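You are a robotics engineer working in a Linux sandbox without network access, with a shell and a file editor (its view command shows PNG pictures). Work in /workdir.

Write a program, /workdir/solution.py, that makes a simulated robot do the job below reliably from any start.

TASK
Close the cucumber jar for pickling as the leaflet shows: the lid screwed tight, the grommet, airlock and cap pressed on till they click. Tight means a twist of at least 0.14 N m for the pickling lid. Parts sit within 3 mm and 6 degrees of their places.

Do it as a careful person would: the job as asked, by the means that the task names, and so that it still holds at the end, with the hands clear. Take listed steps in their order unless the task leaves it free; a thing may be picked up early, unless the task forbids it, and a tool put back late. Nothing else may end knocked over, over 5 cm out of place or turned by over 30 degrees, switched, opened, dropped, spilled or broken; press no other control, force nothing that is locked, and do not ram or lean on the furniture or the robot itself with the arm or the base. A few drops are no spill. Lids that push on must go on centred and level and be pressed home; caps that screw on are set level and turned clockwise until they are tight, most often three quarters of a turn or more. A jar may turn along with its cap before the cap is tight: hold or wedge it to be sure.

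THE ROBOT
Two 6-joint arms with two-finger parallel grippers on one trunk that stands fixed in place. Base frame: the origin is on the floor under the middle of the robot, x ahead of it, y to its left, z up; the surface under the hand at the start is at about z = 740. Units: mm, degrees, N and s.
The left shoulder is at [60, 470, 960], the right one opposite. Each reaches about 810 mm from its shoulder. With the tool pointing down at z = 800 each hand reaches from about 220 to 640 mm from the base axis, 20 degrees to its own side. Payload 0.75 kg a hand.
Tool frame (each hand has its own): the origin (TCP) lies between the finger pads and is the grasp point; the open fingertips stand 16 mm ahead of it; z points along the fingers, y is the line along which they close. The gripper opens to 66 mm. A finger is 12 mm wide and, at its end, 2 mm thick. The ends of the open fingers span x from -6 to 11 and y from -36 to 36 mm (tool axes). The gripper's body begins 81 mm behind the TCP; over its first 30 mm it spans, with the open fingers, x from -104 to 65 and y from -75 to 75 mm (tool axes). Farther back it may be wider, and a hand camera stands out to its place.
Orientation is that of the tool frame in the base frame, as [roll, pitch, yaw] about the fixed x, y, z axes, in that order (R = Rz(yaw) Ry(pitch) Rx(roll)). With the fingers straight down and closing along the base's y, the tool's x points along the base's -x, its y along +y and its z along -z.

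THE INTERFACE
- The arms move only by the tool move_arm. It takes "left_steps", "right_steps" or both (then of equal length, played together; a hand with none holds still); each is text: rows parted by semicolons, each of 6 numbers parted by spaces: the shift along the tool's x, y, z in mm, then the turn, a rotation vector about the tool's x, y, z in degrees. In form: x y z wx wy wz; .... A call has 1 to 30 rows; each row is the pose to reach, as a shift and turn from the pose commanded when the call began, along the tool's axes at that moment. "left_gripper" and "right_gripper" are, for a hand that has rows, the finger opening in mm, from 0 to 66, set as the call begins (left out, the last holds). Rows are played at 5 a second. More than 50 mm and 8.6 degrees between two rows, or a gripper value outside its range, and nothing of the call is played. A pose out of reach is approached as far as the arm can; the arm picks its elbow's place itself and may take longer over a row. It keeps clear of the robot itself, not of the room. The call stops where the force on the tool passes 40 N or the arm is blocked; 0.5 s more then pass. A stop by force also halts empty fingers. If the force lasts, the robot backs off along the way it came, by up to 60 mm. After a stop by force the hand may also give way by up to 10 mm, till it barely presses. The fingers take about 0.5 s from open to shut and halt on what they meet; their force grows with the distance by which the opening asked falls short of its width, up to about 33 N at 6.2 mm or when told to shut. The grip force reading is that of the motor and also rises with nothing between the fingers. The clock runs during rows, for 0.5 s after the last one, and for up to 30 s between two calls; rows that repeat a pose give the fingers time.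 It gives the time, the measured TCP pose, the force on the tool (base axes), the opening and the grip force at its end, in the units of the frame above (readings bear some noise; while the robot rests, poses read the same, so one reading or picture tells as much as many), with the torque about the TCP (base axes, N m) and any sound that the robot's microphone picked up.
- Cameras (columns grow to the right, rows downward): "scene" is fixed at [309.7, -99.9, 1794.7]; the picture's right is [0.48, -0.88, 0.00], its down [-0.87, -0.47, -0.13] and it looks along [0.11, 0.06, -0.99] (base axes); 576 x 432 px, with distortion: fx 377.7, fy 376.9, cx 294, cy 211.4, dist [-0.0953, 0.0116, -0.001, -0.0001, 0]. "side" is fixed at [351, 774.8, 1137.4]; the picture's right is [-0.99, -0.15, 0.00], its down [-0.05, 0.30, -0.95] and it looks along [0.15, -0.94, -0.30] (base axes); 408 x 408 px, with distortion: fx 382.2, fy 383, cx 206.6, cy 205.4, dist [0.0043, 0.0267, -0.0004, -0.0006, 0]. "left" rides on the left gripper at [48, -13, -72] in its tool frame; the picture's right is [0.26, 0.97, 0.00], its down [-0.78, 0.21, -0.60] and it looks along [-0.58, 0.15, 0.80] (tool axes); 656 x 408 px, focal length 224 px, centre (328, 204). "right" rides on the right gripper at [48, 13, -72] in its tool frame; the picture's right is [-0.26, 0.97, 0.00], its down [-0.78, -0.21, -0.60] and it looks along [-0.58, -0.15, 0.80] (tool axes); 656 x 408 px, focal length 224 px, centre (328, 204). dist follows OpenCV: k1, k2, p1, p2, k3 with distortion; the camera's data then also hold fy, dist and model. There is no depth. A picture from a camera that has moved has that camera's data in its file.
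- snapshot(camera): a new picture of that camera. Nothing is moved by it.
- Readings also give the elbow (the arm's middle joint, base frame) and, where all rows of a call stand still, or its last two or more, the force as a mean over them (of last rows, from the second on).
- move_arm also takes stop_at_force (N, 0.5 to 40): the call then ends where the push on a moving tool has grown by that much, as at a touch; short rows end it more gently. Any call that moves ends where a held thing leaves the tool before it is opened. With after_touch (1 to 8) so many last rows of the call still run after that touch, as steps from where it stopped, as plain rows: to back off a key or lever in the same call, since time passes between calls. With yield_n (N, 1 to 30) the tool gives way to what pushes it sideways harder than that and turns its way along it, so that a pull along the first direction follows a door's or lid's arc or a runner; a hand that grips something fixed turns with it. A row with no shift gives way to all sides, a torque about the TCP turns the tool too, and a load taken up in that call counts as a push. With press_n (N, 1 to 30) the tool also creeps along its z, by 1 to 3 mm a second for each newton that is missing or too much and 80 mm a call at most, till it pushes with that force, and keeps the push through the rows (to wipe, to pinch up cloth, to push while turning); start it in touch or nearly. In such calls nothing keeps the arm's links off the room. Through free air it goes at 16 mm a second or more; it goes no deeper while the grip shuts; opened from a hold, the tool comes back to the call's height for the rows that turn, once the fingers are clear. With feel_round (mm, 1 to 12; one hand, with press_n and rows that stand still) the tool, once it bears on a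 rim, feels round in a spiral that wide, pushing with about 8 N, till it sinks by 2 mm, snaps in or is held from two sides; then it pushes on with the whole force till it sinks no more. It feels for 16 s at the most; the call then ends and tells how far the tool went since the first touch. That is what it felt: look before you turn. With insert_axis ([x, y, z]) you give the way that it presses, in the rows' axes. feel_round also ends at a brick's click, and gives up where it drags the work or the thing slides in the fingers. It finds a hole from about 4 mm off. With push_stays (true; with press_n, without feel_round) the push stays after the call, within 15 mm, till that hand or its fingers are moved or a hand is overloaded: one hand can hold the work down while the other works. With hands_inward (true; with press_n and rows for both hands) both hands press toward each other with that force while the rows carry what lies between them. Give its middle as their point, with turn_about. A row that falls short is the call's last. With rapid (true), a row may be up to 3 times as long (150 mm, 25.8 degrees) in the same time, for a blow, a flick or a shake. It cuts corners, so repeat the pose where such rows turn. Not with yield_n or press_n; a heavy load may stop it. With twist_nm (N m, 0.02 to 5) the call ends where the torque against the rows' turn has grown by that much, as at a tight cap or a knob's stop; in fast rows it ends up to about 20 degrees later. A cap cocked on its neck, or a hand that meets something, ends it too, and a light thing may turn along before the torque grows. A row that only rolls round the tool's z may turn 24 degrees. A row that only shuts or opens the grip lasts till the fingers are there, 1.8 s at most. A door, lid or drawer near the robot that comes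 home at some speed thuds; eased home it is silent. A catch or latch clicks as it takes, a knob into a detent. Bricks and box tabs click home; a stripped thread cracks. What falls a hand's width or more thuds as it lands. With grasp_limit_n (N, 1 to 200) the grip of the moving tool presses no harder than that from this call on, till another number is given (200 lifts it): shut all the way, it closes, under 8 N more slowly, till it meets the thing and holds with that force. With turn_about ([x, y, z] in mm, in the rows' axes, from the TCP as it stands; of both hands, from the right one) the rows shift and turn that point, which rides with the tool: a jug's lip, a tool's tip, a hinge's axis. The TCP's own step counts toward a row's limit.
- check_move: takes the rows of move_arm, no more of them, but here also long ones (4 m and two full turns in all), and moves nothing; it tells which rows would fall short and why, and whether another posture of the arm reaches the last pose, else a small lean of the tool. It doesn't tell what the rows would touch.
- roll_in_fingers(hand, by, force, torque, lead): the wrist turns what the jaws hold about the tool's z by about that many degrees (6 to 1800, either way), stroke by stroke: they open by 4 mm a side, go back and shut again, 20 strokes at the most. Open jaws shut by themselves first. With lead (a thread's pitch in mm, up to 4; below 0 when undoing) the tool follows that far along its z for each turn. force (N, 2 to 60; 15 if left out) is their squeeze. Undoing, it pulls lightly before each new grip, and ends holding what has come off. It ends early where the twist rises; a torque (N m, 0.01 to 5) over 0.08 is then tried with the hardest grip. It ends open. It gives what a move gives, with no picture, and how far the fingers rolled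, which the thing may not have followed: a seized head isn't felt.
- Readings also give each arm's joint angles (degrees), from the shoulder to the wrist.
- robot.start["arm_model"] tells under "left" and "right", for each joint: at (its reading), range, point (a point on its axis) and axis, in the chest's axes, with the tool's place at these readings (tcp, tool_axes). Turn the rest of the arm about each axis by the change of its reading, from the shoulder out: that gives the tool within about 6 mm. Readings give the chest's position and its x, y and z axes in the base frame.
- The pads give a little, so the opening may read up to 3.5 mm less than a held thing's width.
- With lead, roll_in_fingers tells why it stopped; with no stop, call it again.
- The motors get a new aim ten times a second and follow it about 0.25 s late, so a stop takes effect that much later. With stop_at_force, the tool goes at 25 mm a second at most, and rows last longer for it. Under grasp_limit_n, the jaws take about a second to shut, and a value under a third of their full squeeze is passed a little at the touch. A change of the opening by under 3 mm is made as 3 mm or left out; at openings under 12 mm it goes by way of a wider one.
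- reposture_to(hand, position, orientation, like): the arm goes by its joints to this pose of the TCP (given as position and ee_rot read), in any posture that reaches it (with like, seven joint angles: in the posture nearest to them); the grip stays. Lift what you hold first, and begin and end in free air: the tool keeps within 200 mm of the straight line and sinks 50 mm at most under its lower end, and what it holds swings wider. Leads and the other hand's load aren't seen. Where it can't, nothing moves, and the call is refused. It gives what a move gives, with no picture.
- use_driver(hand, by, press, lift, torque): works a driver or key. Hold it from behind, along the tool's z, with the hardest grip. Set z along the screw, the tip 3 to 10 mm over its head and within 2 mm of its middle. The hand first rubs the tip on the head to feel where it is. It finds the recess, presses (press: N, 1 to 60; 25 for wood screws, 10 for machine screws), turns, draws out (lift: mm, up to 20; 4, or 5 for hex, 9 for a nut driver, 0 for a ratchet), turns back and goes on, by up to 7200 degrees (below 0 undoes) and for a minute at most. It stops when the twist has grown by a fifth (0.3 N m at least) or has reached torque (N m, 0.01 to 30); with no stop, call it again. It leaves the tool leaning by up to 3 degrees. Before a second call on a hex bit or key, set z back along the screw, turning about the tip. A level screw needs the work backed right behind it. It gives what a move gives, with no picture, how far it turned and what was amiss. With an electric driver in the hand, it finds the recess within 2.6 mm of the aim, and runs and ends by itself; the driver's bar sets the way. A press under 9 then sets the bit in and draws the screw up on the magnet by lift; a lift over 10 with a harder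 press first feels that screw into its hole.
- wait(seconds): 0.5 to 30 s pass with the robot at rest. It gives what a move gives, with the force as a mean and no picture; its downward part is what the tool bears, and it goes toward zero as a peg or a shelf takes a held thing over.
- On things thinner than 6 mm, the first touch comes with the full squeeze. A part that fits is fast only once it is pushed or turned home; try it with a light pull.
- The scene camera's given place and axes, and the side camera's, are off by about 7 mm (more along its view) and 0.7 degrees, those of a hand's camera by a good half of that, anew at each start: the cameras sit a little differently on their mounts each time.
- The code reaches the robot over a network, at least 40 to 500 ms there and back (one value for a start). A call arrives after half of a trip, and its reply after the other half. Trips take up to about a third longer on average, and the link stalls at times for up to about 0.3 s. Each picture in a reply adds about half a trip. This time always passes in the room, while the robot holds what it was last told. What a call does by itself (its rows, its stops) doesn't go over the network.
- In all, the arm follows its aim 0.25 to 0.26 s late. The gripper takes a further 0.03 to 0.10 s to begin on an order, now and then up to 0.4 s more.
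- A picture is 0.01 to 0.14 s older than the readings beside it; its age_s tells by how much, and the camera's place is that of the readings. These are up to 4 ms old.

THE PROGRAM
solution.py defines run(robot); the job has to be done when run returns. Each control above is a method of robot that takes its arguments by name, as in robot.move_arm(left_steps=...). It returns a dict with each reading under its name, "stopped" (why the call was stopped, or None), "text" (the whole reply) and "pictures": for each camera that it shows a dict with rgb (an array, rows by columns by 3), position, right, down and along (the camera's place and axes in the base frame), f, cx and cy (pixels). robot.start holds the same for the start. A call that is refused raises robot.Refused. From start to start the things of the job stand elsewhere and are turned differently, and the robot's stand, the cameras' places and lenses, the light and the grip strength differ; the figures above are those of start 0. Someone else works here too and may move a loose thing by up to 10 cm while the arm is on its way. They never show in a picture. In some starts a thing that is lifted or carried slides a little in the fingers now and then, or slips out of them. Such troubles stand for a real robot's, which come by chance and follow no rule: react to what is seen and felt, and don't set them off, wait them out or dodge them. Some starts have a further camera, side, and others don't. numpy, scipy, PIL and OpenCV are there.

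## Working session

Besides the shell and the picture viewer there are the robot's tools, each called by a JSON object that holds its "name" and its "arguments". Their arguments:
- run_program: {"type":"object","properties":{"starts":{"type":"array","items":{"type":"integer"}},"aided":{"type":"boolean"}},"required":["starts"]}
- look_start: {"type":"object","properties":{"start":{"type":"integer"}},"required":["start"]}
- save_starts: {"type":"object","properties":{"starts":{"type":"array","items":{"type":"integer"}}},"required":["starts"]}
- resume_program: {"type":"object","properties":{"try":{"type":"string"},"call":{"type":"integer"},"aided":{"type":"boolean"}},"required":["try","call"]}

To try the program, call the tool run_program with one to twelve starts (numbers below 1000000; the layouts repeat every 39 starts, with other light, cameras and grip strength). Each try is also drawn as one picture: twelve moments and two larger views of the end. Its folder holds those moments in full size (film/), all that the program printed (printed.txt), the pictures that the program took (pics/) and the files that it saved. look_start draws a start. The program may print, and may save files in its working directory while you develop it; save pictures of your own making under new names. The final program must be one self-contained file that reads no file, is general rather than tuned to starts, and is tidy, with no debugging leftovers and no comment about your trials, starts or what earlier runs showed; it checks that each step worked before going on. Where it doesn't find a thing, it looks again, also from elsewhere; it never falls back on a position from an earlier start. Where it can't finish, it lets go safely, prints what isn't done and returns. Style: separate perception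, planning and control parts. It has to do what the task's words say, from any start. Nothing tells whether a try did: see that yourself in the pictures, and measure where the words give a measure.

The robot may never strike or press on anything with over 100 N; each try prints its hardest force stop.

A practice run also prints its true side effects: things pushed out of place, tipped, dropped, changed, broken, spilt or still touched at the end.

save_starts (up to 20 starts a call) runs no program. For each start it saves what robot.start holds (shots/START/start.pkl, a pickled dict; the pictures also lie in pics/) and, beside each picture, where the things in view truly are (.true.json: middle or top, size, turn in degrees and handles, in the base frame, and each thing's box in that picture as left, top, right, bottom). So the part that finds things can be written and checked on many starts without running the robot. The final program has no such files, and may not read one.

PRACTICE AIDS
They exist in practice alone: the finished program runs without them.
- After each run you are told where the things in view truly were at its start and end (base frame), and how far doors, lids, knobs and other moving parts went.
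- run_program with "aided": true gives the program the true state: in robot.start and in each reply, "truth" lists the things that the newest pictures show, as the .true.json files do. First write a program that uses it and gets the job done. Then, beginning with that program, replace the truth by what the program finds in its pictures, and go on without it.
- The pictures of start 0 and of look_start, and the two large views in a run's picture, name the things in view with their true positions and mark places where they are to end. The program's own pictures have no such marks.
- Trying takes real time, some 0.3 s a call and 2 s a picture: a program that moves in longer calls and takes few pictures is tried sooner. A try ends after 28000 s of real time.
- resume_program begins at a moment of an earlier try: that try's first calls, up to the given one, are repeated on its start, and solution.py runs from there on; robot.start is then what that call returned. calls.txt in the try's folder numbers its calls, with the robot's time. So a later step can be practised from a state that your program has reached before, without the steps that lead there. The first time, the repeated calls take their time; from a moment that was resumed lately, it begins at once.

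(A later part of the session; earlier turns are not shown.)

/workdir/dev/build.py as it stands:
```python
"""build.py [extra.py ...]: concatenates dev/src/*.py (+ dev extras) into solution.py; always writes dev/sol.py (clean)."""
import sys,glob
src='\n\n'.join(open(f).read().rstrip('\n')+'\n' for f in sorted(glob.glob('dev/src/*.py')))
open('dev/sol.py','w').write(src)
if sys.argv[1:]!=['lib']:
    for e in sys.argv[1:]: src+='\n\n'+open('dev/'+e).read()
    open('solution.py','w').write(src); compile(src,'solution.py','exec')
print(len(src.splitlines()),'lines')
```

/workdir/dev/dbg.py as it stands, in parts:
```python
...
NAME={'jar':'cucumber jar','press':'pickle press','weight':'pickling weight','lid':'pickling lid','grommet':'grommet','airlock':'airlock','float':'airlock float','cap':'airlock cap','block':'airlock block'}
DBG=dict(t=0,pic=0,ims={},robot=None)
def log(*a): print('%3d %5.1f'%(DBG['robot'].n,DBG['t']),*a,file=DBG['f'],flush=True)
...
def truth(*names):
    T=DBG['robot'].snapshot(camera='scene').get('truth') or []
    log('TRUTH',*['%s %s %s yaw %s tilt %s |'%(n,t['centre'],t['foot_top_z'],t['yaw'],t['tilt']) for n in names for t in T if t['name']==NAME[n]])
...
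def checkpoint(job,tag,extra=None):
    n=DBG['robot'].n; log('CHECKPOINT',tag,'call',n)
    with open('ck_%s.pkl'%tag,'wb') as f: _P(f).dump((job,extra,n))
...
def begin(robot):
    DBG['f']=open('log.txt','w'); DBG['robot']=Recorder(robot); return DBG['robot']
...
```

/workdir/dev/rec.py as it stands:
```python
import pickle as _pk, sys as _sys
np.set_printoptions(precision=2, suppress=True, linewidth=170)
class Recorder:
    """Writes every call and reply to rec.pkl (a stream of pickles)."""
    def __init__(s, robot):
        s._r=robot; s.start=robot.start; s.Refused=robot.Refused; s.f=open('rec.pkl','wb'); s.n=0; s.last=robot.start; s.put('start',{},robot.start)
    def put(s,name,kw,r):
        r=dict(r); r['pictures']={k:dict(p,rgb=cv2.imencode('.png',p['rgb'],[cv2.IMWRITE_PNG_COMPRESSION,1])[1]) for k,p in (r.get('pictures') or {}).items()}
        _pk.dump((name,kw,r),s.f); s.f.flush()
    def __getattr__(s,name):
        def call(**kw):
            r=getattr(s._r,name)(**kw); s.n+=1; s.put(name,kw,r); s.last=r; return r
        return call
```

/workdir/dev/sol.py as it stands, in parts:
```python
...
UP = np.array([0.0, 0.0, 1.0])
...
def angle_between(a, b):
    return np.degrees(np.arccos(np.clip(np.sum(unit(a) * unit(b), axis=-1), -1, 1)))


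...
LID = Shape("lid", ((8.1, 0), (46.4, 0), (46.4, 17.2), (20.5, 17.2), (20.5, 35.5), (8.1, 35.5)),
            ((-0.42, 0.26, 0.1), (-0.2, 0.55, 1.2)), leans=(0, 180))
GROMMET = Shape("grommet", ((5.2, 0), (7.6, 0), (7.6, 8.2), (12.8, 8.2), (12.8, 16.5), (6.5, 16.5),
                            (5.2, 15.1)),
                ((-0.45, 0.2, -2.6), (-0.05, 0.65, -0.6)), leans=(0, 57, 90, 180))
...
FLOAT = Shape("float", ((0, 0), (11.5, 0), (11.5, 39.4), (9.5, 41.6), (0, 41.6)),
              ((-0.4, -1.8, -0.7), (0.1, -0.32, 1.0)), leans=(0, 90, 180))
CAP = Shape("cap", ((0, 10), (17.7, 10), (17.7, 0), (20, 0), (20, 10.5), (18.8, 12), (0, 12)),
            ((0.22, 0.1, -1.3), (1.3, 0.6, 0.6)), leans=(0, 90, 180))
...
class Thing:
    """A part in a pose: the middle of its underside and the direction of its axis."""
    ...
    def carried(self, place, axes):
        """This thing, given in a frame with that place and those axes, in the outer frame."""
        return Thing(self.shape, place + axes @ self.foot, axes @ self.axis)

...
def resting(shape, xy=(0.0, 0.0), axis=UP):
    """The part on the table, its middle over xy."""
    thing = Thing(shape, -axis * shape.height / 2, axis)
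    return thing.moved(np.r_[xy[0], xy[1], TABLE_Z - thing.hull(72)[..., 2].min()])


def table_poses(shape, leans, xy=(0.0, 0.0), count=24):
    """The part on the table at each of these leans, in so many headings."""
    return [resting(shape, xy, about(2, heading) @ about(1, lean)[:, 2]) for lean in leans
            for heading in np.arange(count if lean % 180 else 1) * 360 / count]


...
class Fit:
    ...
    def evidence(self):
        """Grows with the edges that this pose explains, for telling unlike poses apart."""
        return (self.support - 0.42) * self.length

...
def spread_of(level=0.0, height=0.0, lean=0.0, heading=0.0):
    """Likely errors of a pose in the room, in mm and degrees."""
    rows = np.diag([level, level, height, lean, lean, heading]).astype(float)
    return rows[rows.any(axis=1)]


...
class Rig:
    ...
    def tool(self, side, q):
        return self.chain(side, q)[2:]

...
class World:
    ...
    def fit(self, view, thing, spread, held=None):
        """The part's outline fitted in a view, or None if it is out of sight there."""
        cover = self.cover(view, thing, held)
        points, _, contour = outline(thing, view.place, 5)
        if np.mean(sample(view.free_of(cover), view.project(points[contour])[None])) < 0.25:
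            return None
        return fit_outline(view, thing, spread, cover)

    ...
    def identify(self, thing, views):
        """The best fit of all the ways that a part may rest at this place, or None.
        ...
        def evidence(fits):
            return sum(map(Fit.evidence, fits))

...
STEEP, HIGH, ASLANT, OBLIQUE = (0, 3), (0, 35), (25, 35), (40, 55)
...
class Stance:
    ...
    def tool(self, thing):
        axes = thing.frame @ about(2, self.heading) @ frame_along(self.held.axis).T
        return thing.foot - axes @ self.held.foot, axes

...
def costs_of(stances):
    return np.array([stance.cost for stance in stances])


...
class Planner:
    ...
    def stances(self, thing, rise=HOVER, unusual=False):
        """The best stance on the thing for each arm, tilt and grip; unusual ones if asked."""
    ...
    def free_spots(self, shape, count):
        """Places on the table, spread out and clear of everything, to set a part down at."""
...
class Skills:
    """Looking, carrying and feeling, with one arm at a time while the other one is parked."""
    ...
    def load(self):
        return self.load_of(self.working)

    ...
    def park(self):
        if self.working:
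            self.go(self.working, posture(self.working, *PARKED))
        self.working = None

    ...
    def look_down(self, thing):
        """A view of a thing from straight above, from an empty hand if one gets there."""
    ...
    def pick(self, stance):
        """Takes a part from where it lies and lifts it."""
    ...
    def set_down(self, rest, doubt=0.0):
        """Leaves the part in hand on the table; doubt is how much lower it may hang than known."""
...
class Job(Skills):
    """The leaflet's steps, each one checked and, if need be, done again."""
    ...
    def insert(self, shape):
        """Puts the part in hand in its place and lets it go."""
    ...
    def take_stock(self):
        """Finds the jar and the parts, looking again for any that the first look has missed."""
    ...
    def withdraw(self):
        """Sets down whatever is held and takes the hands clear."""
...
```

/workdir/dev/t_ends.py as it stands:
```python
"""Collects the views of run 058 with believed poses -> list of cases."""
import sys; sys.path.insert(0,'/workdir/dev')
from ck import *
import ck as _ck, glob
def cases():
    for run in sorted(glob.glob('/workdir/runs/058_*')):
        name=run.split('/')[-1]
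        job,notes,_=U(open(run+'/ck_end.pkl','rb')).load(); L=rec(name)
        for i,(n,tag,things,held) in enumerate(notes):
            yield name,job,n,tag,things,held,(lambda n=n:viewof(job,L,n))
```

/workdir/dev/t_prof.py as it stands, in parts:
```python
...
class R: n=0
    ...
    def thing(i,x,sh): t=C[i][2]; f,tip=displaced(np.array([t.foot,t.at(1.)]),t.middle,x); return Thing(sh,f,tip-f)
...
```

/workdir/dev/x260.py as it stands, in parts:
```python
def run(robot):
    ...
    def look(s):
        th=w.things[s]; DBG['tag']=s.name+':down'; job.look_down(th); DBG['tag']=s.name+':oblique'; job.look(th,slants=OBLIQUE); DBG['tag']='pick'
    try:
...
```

View /workdir/v/ends.png

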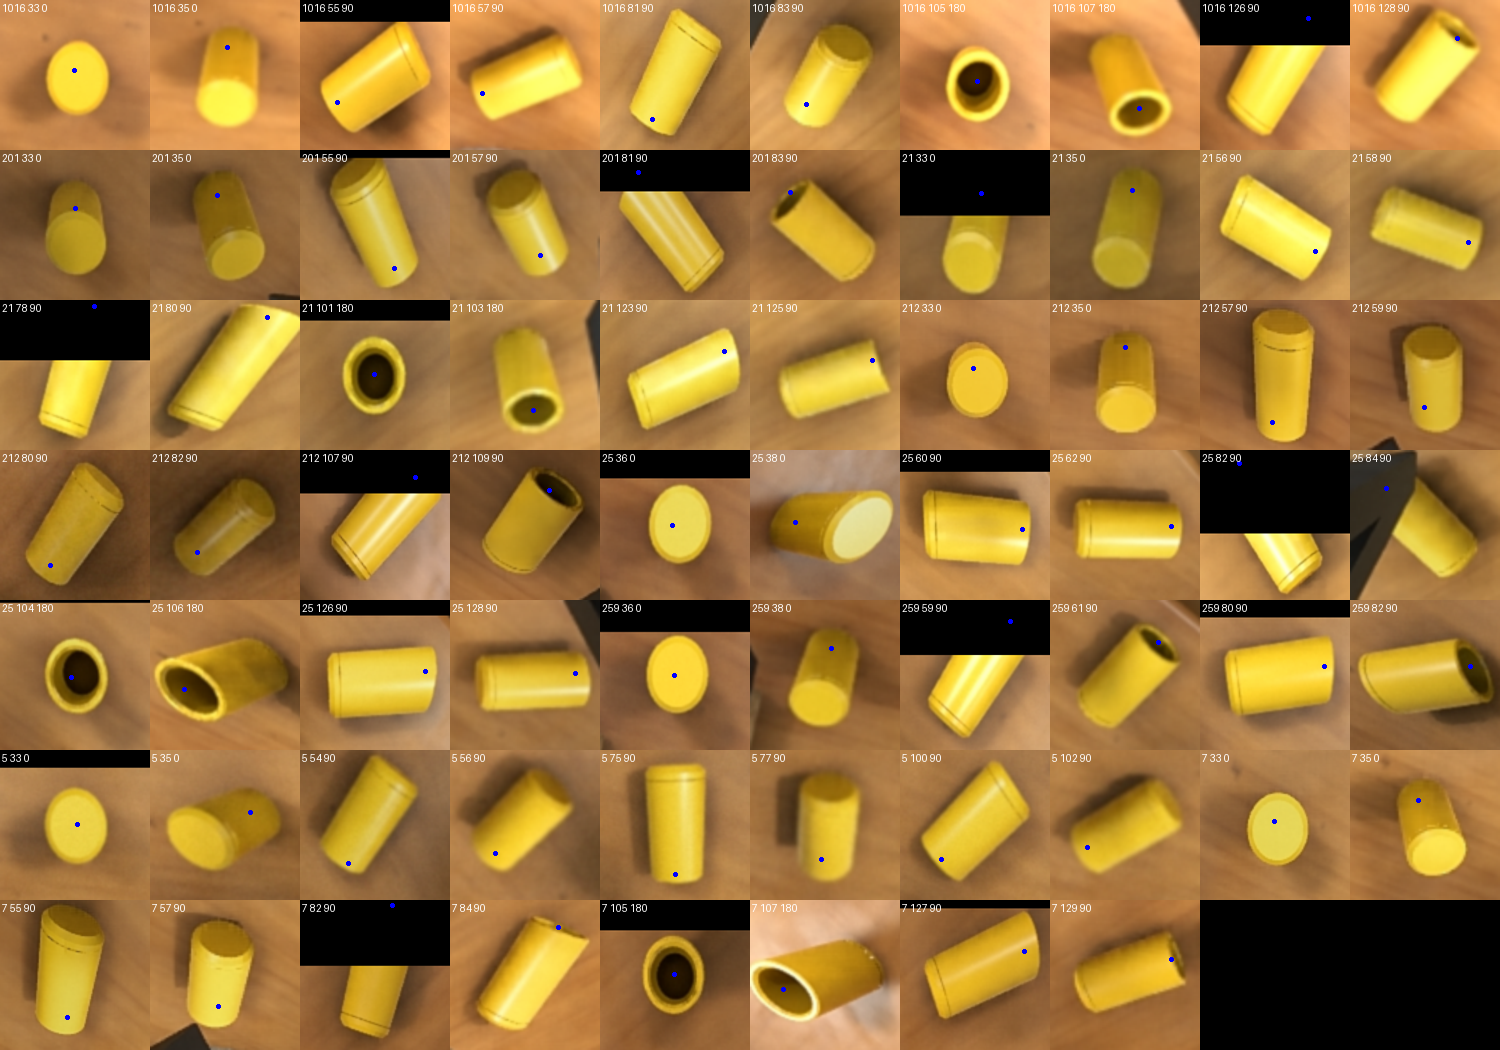

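```bash
cd /workdir && cat > dev/t_ends2.py <<'E'
import sys; sys.path.insert(0,'/workdir/dev')
from t_ends import *
import pickle
C=[]
prev=None
for name,job,n,tag,things,held,V in cases():
    if tag and tag.endswith(':down'): prev=V()
    if tag and tag.endswith(':oblique'):
        s=tag.split(':')[0]; v=V()
        C.append((name,n,s,things[s],[prev,v],job))
import builtins
HOLLOW=((0,39.5),(8.5,39.5),(8.5,0),(11.5,0),(11.5,39.4),(9.5,41.6),(0,41.6))
shapes={'grommet':[GROMMET],'cap':[CAP],'lid':[LID],'float':[FLOAT,replace(FLOAT,profile=HOLLOW)]}
for name,n,s,(foot,axis),views,job in C:
    w=job.world; w.things={}
    out=[]
    for sh in shapes[s]:
        t=Thing(sh,foot,axis); f=w.identify(t,views)
        def ev(p):
            fits=[w.fit(v,p,spread_of(4,1.2,0,6*p.lying)) for v in views]; return sum(f.evidence() for f in fits if f)
        a,b=ev(resting(sh,t.middle,axis)),ev(resting(sh,t.middle,-axis))
        out.append('%s %5.1f/%5.1f'%('none' if not f else 'ok  ' if f.thing.axis@axis>0.8 else 'FLIP' if f.thing.axis@axis<-.8 else 'ODD ',a,b))
    print(name[9:],n,s,round(float(angle_between(axis,UP))),*out,sep='\t',flush=True)
E
python3 dev/t_ends2.py
```

```text
1016	23	grommet	0	ok    65.0/ 12.2
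1016	27	cap	0	ok    93.0/ 80.3
1016	31	lid	0	ok   136.7/ 27.5
1016	35	float	0	ok    98.8/ 97.6	ok    98.8/ 90.7
1016	57	float	90	ok    97.1/ 92.2	ok    98.1/ 94.2
1016	83	float	90	ok    91.1/ 77.5	FLIP  91.1/ 94.9
1016	107	float	180	FLIP  92.3/ 92.9	ok   106.2/ 92.9
1016	128	float	90	ok    70.7/ 59.8	ok    76.6/ 60.8
201	23	grommet	0	ok    74.7/ 22.8
201	27	cap	0	ok    79.8/ 73.1
201	31	lid	0	ok   169.5/ 25.8
201	35	float	0	ok   100.0/ 99.4	FLIP 100.0/102.5
201	57	float	90	ok    72.2/ 66.6	FLIP  72.2/ 80.1
201	83	float	90	ok    83.3/ 77.7	ok    89.6/ 77.7
21	23	grommet	0	ok    76.5/ 34.3
21	27	cap	0	ok    88.2/ 81.1
21	31	lid	0	ok   173.0/  9.7
21	35	float	0	ok    66.1/ 64.4	FLIP  66.1/ 72.7
21	58	float	90	ok    85.6/ 75.3	ok    85.6/ 75.4
21	80	float	90	ok    76.8/ 67.3	ok    76.8/ 67.3
21	103	float	180	FLIP  58.3/ 59.9	ok    65.7/ 59.9
21	125	float	90	ok    91.0/ 73.0	ok    96.3/ 77.8
212	23	grommet	0	ok    66.9/ 24.5
212	27	cap	0	FLIP  85.3/ 89.7
212	31	lid	0	ok   159.7/ 25.1
212	35	float	0	ok    89.3/ 89.3	ok    89.3/ 87.9
212	59	float	90	ok    87.0/ 73.6	FLIP  87.0/ 90.7
212	82	float	90	ok    94.0/ 85.8	FLIP  94.0/ 96.3
212	109	float	90	ok    83.6/ 73.0	ok    91.1/ 76.0
25	24	grommet	0	ok    72.5/ 23.1
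25	28	cap	0	ok    82.2/ 72.1
25	33	lid	0	ok   167.3/ 13.7
25	38	float	0	FLIP  84.6/ 85.4	FLIP  84.6/ 87.2
25	62	float	90	ok   101.1/ 91.4	ok   101.1/ 94.1
25	84	float	90	ok    51.1/ 45.2	FLIP  50.1/ 54.8
25	106	float	180	FLIP  76.1/ 76.7	ok    87.9/ 76.7
25	128	float	90	ok    95.1/ 81.7	FLIP  95.1/ 94.9
259	24	grommet	0	ok    88.7/ 11.6
259	28	cap	0	FLIP  69.9/ 70.9
259	33	lid	0	ok   158.6/  7.1
259	38	float	0	ok    67.3/ 66.1	FLIP  67.3/ 67.4
259	61	float	90	ok    73.1/ 65.9	ok    80.7/ 65.9
259	82	float	90	ok   110.6/ 95.0	ok   116.4/ 95.0
5	23	grommet	0	ok    86.2/ 21.5
5	27	cap	0	ok    82.2/ 72.5
5	31	lid	0	ok   113.8/ 28.5
5	35	float	0	ok    76.5/ 75.3	FLIP  76.5/ 79.9
5	56	float	90	FLIP  68.7/ 78.2	ok    68.7/ 70.2
5	77	float	90	ok    90.6/ 83.6	FLIP  91.6/ 89.9
5	102	float	90	ok    94.3/ 77.9	ok    94.3/ 85.6
7	23	grommet	0	ok    71.3/ 26.0
7	27	cap	0	ok    74.8/ 67.2
7	31	lid	0	ok   133.3/ 16.4
7	35	float	0	ok    65.9/ 63.9	FLIP  65.9/ 66.6
7	57	float	90	ok   103.2/ 91.3	FLIP 103.2/106.2
7	84	float	90	ok    70.7/ 62.3	ok    78.2/ 62.3
7	107	float	180	ok    68.9/ 64.1	ok    73.6/ 63.1
7	129	float	90	ok    93.3/ 67.6	ok    99.7/ 75.0
```

```bash
cd /workdir; grep -H "IDENT cap\|IDENT float" runs/0[2-5]*/log.txt | cut -c1-150 | head -50; ls runs/025_start16/rec.pkl runs/028_*/rec.pkl
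```

```text
runs/026_start21/log.txt:340 599.0 IDENT float 2 ('lean 0 head 0', array([539.5, 261. , 762.6]))
runs/027_start25/log.txt:369 546.2 IDENT float 2 ('lean 0 head 0', array([466. ,  84. , 762.3]))
runs/028_start24/log.txt:349 549.5 IDENT float 2 ('lean 0 head 0', array([ 433.9, -134.5,  760.6]))
runs/028_start24/log.txt:389 604.2 IDENT cap 1 ('lean 0 head 0', array([ 463.4, -242.8,  745.4]))
runs/028_start24/log.txt:393 609.7 IDENT cap 2 ('lean 180 head 0', array([ 463.5, -242.8,  744.1]))
runs/028_start24/log.txt:421 682.1 IDENT cap 2 ('lean 180 head 0', array([403.2, -23. , 744.5]))
runs/028_start26/log.txt:708 1006.5 IDENT float 2 ('lean 0 head 0', array([427.4, -88.4, 761.2]))
runs/028_start26/log.txt:752 1074.7 IDENT cap 1 ('lean 0 head 0', array([378.8, -29.8, 745.8]))
runs/028_start26/log.txt:756 1080.4 IDENT cap 2 ('lean 0 head 0', array([378.6, -29.8, 747. ]))
runs/029_start29/log.txt:347 567.3 IDENT float 2 ('lean 0 head 0', array([330.4,   4.7, 760.6]))
runs/029_start35/log.txt:349 516.5 IDENT cap 1 ('lean 180 head 0', array([331.7,  81.2, 744.7]))
runs/029_start35/log.txt:353 522.7 IDENT cap 2 ('lean 0 head 0', array([331.6,  81.3, 746.1]))
runs/029_start37/log.txt:362 664.0 IDENT cap 1 ('lean 0 head 0', array([604.9,  -4.3, 745.6]))
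runs/029_start37/log.txt:366 671.5 IDENT cap 2 ('lean 0 head 0', array([605.3,  -4.2, 745.1]))
runs/037_start52/log.txt:283 440.5 IDENT cap 1 ('lean 0 head 0', array([ 422. , -439.6,  744.9]))
runs/037_start52/log.txt:287 447.5 IDENT cap 2 ('lean 180 head 0', array([ 421.4, -439.2,  744.4]))
runs/037_start52/log.txt:314 505.6 IDENT cap 2 ('lean 180 head 0', array([ 341.3, -103.5,  745.2]))
runs/039_start71/log.txt:305 442.2 IDENT cap 1 ('lean 180 head 0', array([ 340. , -255.3,  744.2]))
runs/039_start71/log.txt:309 448.5 IDENT cap 2 ('lean 0 head 0', array([ 340.1, -254.8,  746.8]))
runs/025_start16/rec.pkl
runs/028_start23/rec.pkl
runs/028_start28/rec.pkl
runs/028_start29/rec.pkl
runs/028_start30/rec.pkl
runs/028_start31/rec.pkl
```

```bash
cd /workdir && cat runs/037_start52/printed.txt; awk '$1>=276' runs/037_start52/log.txt | grep -vE '  mv|  off' | cut -c1-140 | head -60; python3 - <<'E'
from PIL import Image,ImageDraw
import os
fs=[('037_start52',n) for n in (285,287,290,312,314)]+[('028_start24',n) for n in (391,393,396,419,421)]
im=Image.new('RGB',(656*3,408*3)); i=0
for r,n in fs:
    f=f'runs/{r}/p{n:03d}.png'
    if os.path.exists(f) and i<9: im.paste(Image.open(f),(656*(i%3),408*(i//3))); i+=1; print(f)
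im.save('v/capflip.png')
E
```

```text
press: in place
weight: in place
lid: tight, with a twist of 0.63 N m read at the wrist
lid: in place
grommet: in place
airlock: in place
float: in place
cap: the cap is not between the fingers
cap: the cap is not where it was
cap: in place
277 432.7     fit p277 cap 0.89/1.00/1.00 d [-0.5 -0.1  0.8] 0.0 deg foot [ 464.7 -385.6  740.8] 
277 432.7     fit p277 cap 0.90/1.00/1.00 d [-0.3 -0.   0.6] 0.0 deg foot [ 464.8 -385.5  740.6] 
279 435.0     fit p279 cap 0.10/1.00/0.00 d [0.3 0.5 0.1] 0.0 deg foot [ 465.1 -385.   740.7] BAD
279 435.0 TROUBLE the cap is not between the fingers
279 435.0 BACK_OFF
281 438.8 FIND
283 440.5 SWEEP
283 440.5     fit p283 cap 0.33/0.36/1.00 d [-12.5  -1.1   0. ] 2.0 deg foot [ 427.8 -449.3  760. ] BAD
283 440.5     fit p283 cap 0.46/0.42/1.00 d [-6.7 -0.2  0.1] 0.7 deg foot [ 422.7 -437.7  760.1] BAD
283 440.5 IDENT cap 1 ('lean 0 head 0', array([ 422. , -439.6,  744.9]))
287 447.5 IDENT cap 2 ('lean 180 head 0', array([ 421.4, -439.2,  744.4]))
287 447.5 PICK cap right tilt 138 head 355 cost 3.7 [ 421.4 -439.2  744.4]
289 459.7     fit p289 cap 0.76/1.00/1.00 d [-0.6  0.1 -1.8] 0.0 deg foot [ 420.9 -439.1  748.6] 
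289 459.7     fit p289 cap 0.76/1.00/1.00 d [-0.2 -0.  -0.2] 0.0 deg foot [ 420.7 -439.1  748.4] 
291 461.9     fit p291 cap 0.74/1.00/0.90 d [-0.3  0.   1.2] 0.0 deg foot [ 420.4 -439.1  749.6] 
294 467.3 HELD [0.  0.  1.1] [-0.66 -0.    0.75]
296 468.8     fit p296 cap 0.62/0.78/0.90 d [-0.1  0.1 -0.4] 0.8 deg foot [ 419.4 -437.9  801.1] 
296 468.8     fit p296 cap 0.77/0.82/0.90 d [1.5 0.6 0.7] 4.7 deg foot [ 420.9 -437.4  802.3] 
296 468.8     fit p296 cap 0.74/0.82/0.89 d [1.3 0.4 0.8] 4.0 deg foot [ 420.8 -437.5  802.4] 
296 468.8 SLID [-0.6  0.5 -1.6] 4.7 deg
296 468.8 SET_DOWN
304 484.2 PICK cap right tilt 42 head 355 cost 3.6 [330.3 -79.7 760. ]
306 494.0     fit p306 cap 0.53/1.00/1.00 d [  4.4 -18.7   0.2] 5.7 deg foot [ 337.6 -103.6  760.2] BAD
306 494.0     fit p306 cap 0.36/1.00/1.00 d [  8.  -18.4   0.1] 0.4 deg foot [333.7 -90.2 760.1] BAD
306 494.0 TROUBLE the cap is not where it was
306 494.0 BACK_OFF
308 497.6 FIND
310 500.9 SWEEP
310 500.9     fit p310 cap 0.92/0.67/0.96 d [ 1.8  0.6 -0.2] 0.0 deg foot [ 341.8 -103.4  739.8] 
314 505.6 IDENT cap 2 ('lean 180 head 0', array([ 341.3, -103.5,  745.2]))
314 505.6 PICK cap right tilt 138 head 220 cost 4.3 [ 341.3 -103.5  745.2]
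316 517.5     fit p316 cap 0.93/1.00/0.91 d [ 0.3 -0.   0.5] 0.0 deg foot [ 341.6 -103.5  751.7] 
316 517.5     fit p316 cap 0.93/1.00/0.91 d [-0.   0.   0.1] 0.0 deg foot [ 341.6 -103.5  751.9] 
318 519.7     fit p318 cap 0.84/1.00/0.84 d [ 0.7  0.2 -1.1] 0.0 deg foot [ 342.3 -103.3  750.8] 
322 526.5 HELD [ 0.1  0.  -0.9] [-0.67 -0.    0.74]
324 528.0     fit p324 cap 0.87/0.79/0.93 d [-0.1  0.1  0.1] 0.2 deg foot [342.2 -99.9 806.5] 
324 528.0     fit p324 cap 0.90/0.77/0.93 d [-0.1  0.1  0.4] 0.9 deg foot [342.1 -99.9 806.7] 
324 528.0     fit p324 cap 0.91/0.77/0.94 d [-0.1  0.1  0.4] 1.0 deg foot [342.1 -99.9 806.7] 
324 528.0 SET_DOWN
332 544.1 PICK cap right tilt 48 head 355 cost 3.4 [330.1 -79.7 760. ]
334 555.5     fit p334 cap 1.00/1.00/0.84 d [-1.2  1.9 -0.6] 0.7 deg foot [325.9 -72.6 759.4] 
334 555.5     fit p334 cap 0.85/1.00/0.80 d [-3.   5.   0.1] 0.0 deg foot [331.7 -82.7 760.1] 
334 555.5     fit p334 cap 1.00/1.00/0.84 d [-0.   0.  -0.1] 0.0 deg foot [325.9 -72.6 759.3] 
336 557.9     fit p336 cap 0.99/1.00/0.64 d [0.1 0.1 0.5] 0.1 deg foot [326.  -72.5 759.8] 
338 562.1 HELD [-0.6  0.   1. ] [-0.74 -0.   -0.68]
340 563.7     fit p340 cap 0.99/0.74/0.63 d [ 0.2 -0.4 -0.5] 0.3 deg foot [327.2 -72.6 814.7] 
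340 563.7 INSERT
342 568.9     fit p342 cap 0.98/0.74/0.32 d [ 0.7  0.3 -0. ] 0.3 deg foot [ 492.  -182.8 1055.1] 
342 568.9     fit p342 lid 0.90/0.66/1.00 d [ 0.2  0.5 -0.5] 0.0 deg foot [ 530.2 -179.9  891.8] 
345 572.9     fit p345 cap 0.91/0.74/0.85 d [0.7 0.4 0.3] 0.2 deg foot [ 530.5 -178.  1015.1] 
345 572.9     fit p345 airlock 0.96/0.50/1.00 d [-0.1 -0.5 -1.3] 0.0 deg foot [ 530.1 -180.4  916. ] 
363 593.5     fit p363 cap 0.95/0.74/0.80 d [0.6 0.2 0.4] 3.2 deg foot [ 531.8 -179.1 1001.6] 
363 593.5 LOWERED True
363 593.5 LEAVE
365 597.0 INSPECT
367 598.6     fit p367 cap 0.97/0.82/1.00 d [0.7 1.  1.1] 0.1 deg foot [ 530.7 -179.4 1002.1] 
367 598.6 PRESS_HOME
383 619.9 INSPECT
385 621.1     fit p385 lid 0.98/0.34/1.00 d [-0.4  0.3  0.5] 0.0 deg foot [ 529.7 -180.1  892.2] 
385 621.1     fit p385 cap 0.94/1.00/1.00 d [ 0.8  0.2 -0.4] 0.0 deg foot [ 530.5 -179.9 1000.6] 
runs/037_start52/p285.png
runs/037_start52/p287.png
runs/037_start52/p312.png
runs/037_start52/p314.png
runs/028_start24/p391.png
runs/028_start24/p393.png
runs/028_start24/p419.png
runs/028_start24/p421.png
```

View /workdir/v/capflip.png

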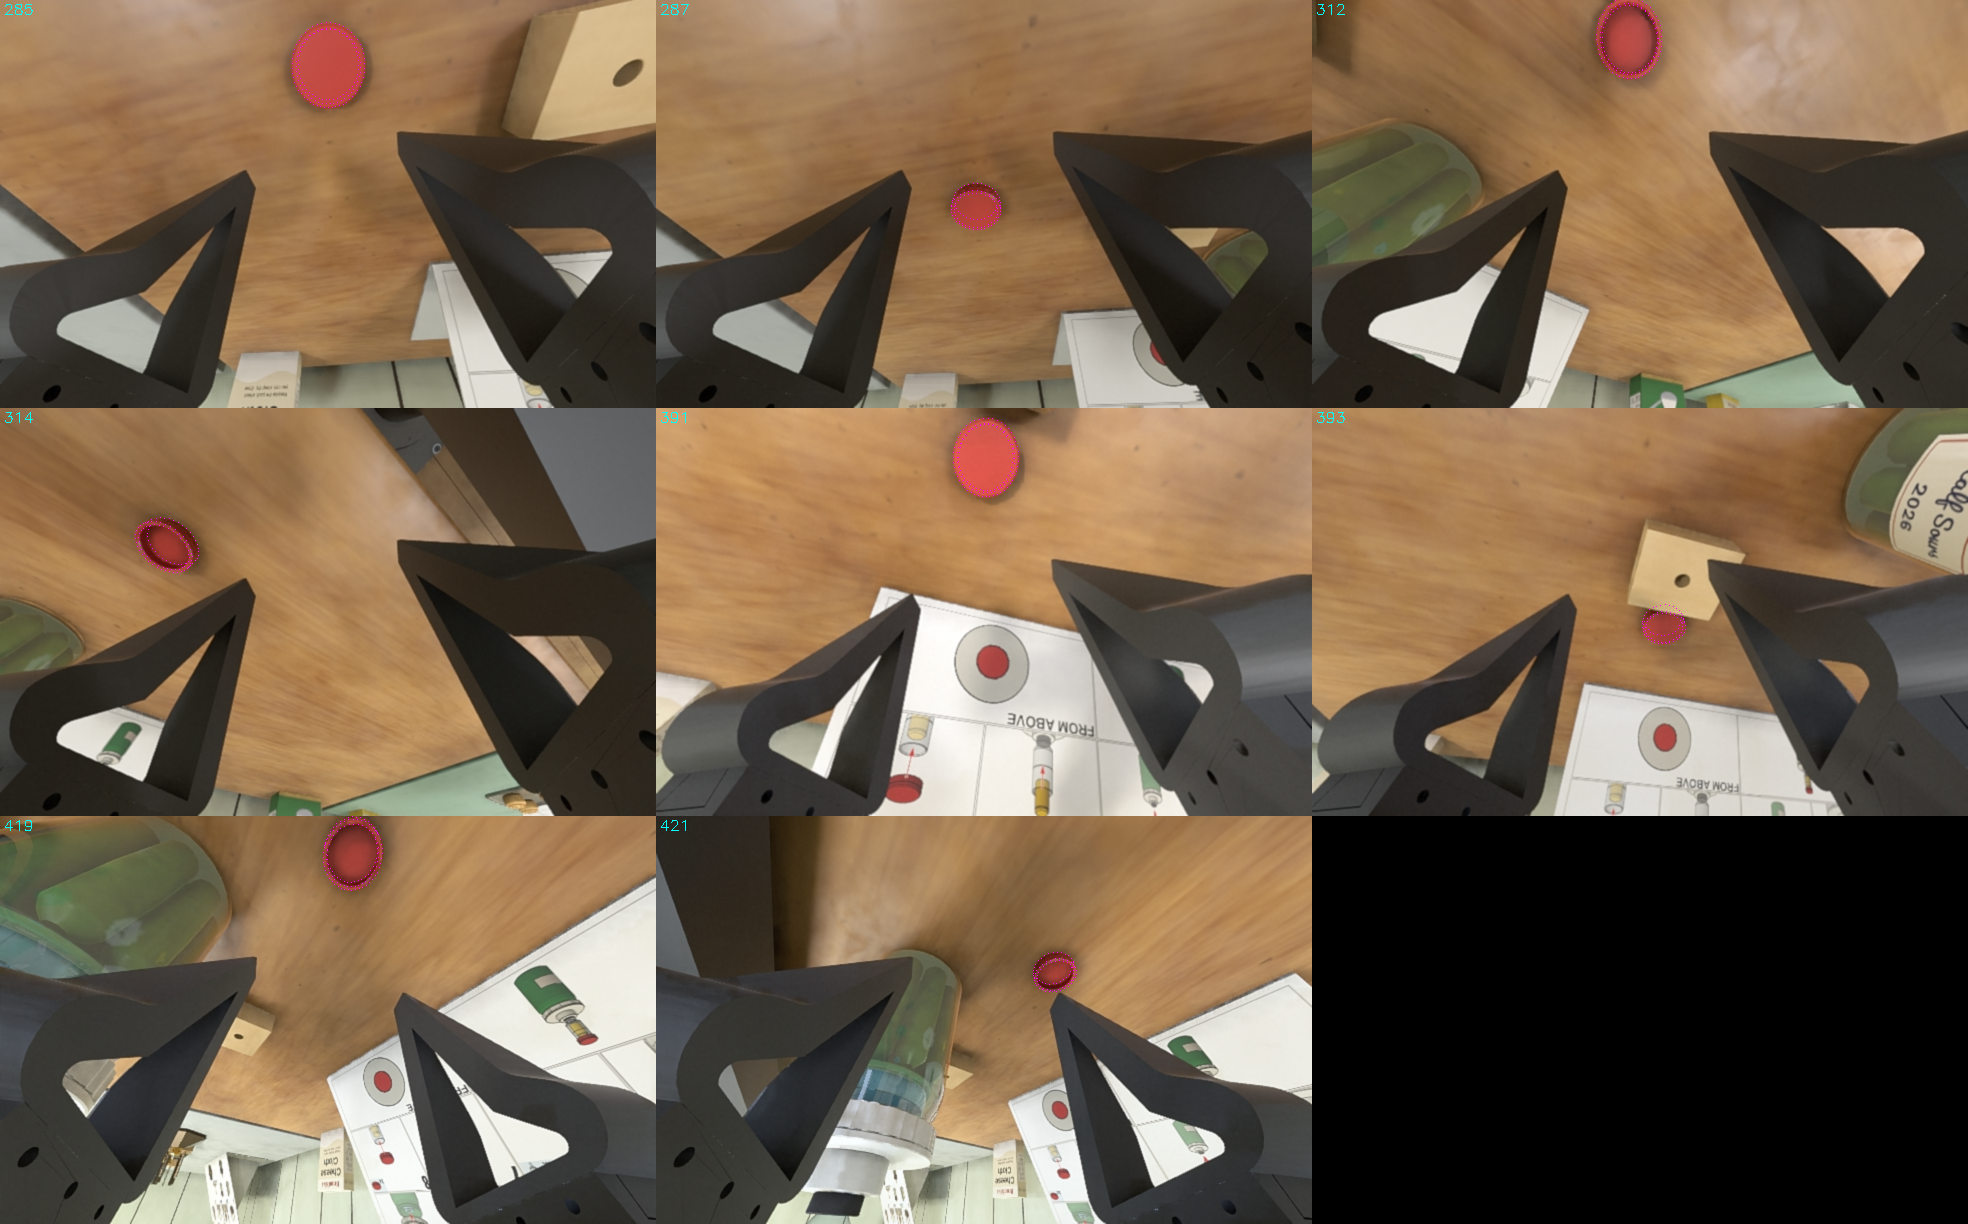

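```bash
cd /workdir && ls runs/037_start52 | grep -v '^p[0-9]' | tr '\n' ' '; echo; ls runs/028_start24 | grep -v '^p[0-9]' | tr '\n' ' '; echo; ls runs/037_start52/pics | grep png | tail -24 | tr '\n' ' '; echo;  ls runs/028_start24/pics | grep png | tail -30 | tr '\n' ' '
```

```text
calls.txt ck_airlock.pkl ck_cap.pkl ck_float.pkl ck_grommet.pkl ck_lid.pkl ck_press.pkl ck_weight.pkl film film.png log.txt pics printed.txt rec.pkl solution.py 
calls.txt ck_airlock.pkl ck_cap.pkl ck_float.pkl ck_grommet.pkl ck_lid.pkl ck_press.pkl ck_weight.pkl film.png log.txt printed.txt solution.py 
315_right.png 317_right.png 319_right.png 323_right.png 326_right.png 328_right.png 330_right.png 332_right.png 338_right.png 349_right.png 353_right.png 355_right.png 357_right.png 359_right.png 361_right.png 368_right.png 379_right.png 381_right.png 385_right.png 387_right.png 390_right.png 409_right.png 413_right.png 432_right.png ls: cannot access 'runs/028_start24/pics': No such file or directory
```

```bash
cd /workdir && cat > dev/x261.py <<'E'
def run(robot):
    r=begin(robot); job=Job(r); w=job.world; P=job.planner; rnd=np.random.default_rng(); notes=[]
    _v=Skills.view
    def view(j,c):
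        v=_v(j,c); held=j.load.carried(*j.tool()) if j.load else None
        notes.append((r.n,DBG.get('tag'),{s.name:(t.foot,t.axis) for s,t in w.things.items()},held and (held.foot,held.axis))); return v
    Skills.view=view
    def look(s):
        th=w.things[s]; DBG['tag']=s.name+':down'; job.look_down(th); DBG['tag']=s.name+':oblique'; job.look(th,slants=OBLIQUE); DBG['tag']='pick'
    try:
        job.take_stock(); look(CAP); look(FLOAT)
        th=w.things[CAP]; picks=P.stances(th,unusual=True)
        rests=[x for spot in P.free_spots(CAP,3) for x in table_poses(CAP,[112],spot,7)]
        total=np.array([costs_of(P.stances(x,unusual=True))+costs_of(picks) for x in rests]); total+=rnd.uniform(0,3,(len(rests),1))
        i,k=np.unravel_index(np.argmin(total),total.shape); log('PLAN',total.min())
        job.pick(picks[k]); job.set_down(rests[i]); job.park(); truth('cap')
        t=[t for t in r.last['truth'] if t['name']==NAME['cap']][0]
        w.put(table_poses(CAP,[180 if t['tilt']>135 else 0],t['centre'])[0])
        look(CAP); job.park()
        w.hands=[s for s in w.hands if s!=job.views and True][::-1][:1] if len(w.hands)>1 else w.hands
        look(CAP); job.park(); w.hands=['left']; look(CAP)
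    except Exception: log('CRASH',_tb.format_exc())
    checkpoint(job,'end',notes); job.withdraw()
E
python3 dev/build.py rec.py dbg.py x261.py; for r in 201 259; do awk '$1>=80' runs/058_start$r/log.txt | grep -vE '  mv|  off' | cut -c1-140 | head -12; done; python3 - <<'E'
from PIL import Image
im=Image.new('RGB',(656*2,408*2))
for i,(r,n) in enumerate((('201',86),('201',88),('259',85),('259',87))): im.paste(Image.open(f'runs/058_start{r}/p{n:03d}.png'),(656*(i%2),408*(i//2)))
im.save('v/between.png')
E
```

```text
2533 lines
 83 154.8 PLAN 180 14.557445577387425
 83 154.8 PICK float left tilt 132 head 10 cost 5.1 [330.8 140.  751.5]
 85 158.9     fit p85 float 1.00/0.51/1.00 d [ 1.7 -2.2  0.7] 1.9 deg foot [311.7 137.8 752.2] 
 85 158.9     fit p85 float 1.00/0.52/1.00 d [ 1.  -0.8  0.5] 1.9 deg foot [351.5 139.2 752. ] 
 85 158.9     fit p85 float 1.00/0.51/1.00 d [-0.2 -0.3 -0.1] 0.0 deg foot [311.5 137.6 752.1] 
 88 163.2     fit p88 float 0.80/0.87/0.19 d [ 1.3  0.2 -0.8] 0.4 deg foot [312.7 137.8 751.2] BAD
 88 163.2 TROUBLE the float is not between the fingers
 88 163.2 CRASH Traceback (most recent call last):
  File "solution.py", line 2529, in run
    job.pick(picks[k]); job.set_down(rests[i]); truth('float'); look(FLOAT)
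    ~~~~~~~~^^^^^^^^^^
  File "solution.py", line 2437, in g
 82 155.5 PLAN 180 10.44158103317683
 82 155.5 PICK float right tilt 138 head 355 cost 4.9 [390.  -99.1 751.5]
 84 160.9     fit p84 float 0.93/0.58/0.92 d [1.6 1.3 0.7] 1.8 deg foot [378.6 -81.6 752.2] 
 84 160.9     fit p84 float 0.93/0.58/0.88 d [0.  1.2 0.6] 1.8 deg foot [ 402.3 -113.4  752.1] 
 84 160.9     fit p84 float 0.93/0.58/0.92 d [-0.   0.1  0.1] 0.0 deg foot [378.6 -81.5 752.3] 
 87 164.8     fit p87 float 0.86/0.93/0.28 d [ 0.1 -0.2 -0.5] 0.3 deg foot [378.7 -81.7 751.8] BAD
 87 164.8 TROUBLE the float is not between the fingers
 87 164.8 CRASH Traceback (most recent call last):
  File "solution.py", line 2529, in run
    job.pick(picks[k]); job.set_down(rests[i]); truth('float'); look(FLOAT)
    ~~~~~~~~^^^^^^^^^^
  File "solution.py", line 2437, in gTraceback (most recent call last):
  File "<stdin>", line 3, in <module>
    fp = builtins.open(filename, "rb")
FileNotFoundError: [Errno 2] No such file or directory: 'runs/058_start201/p086.png'
```

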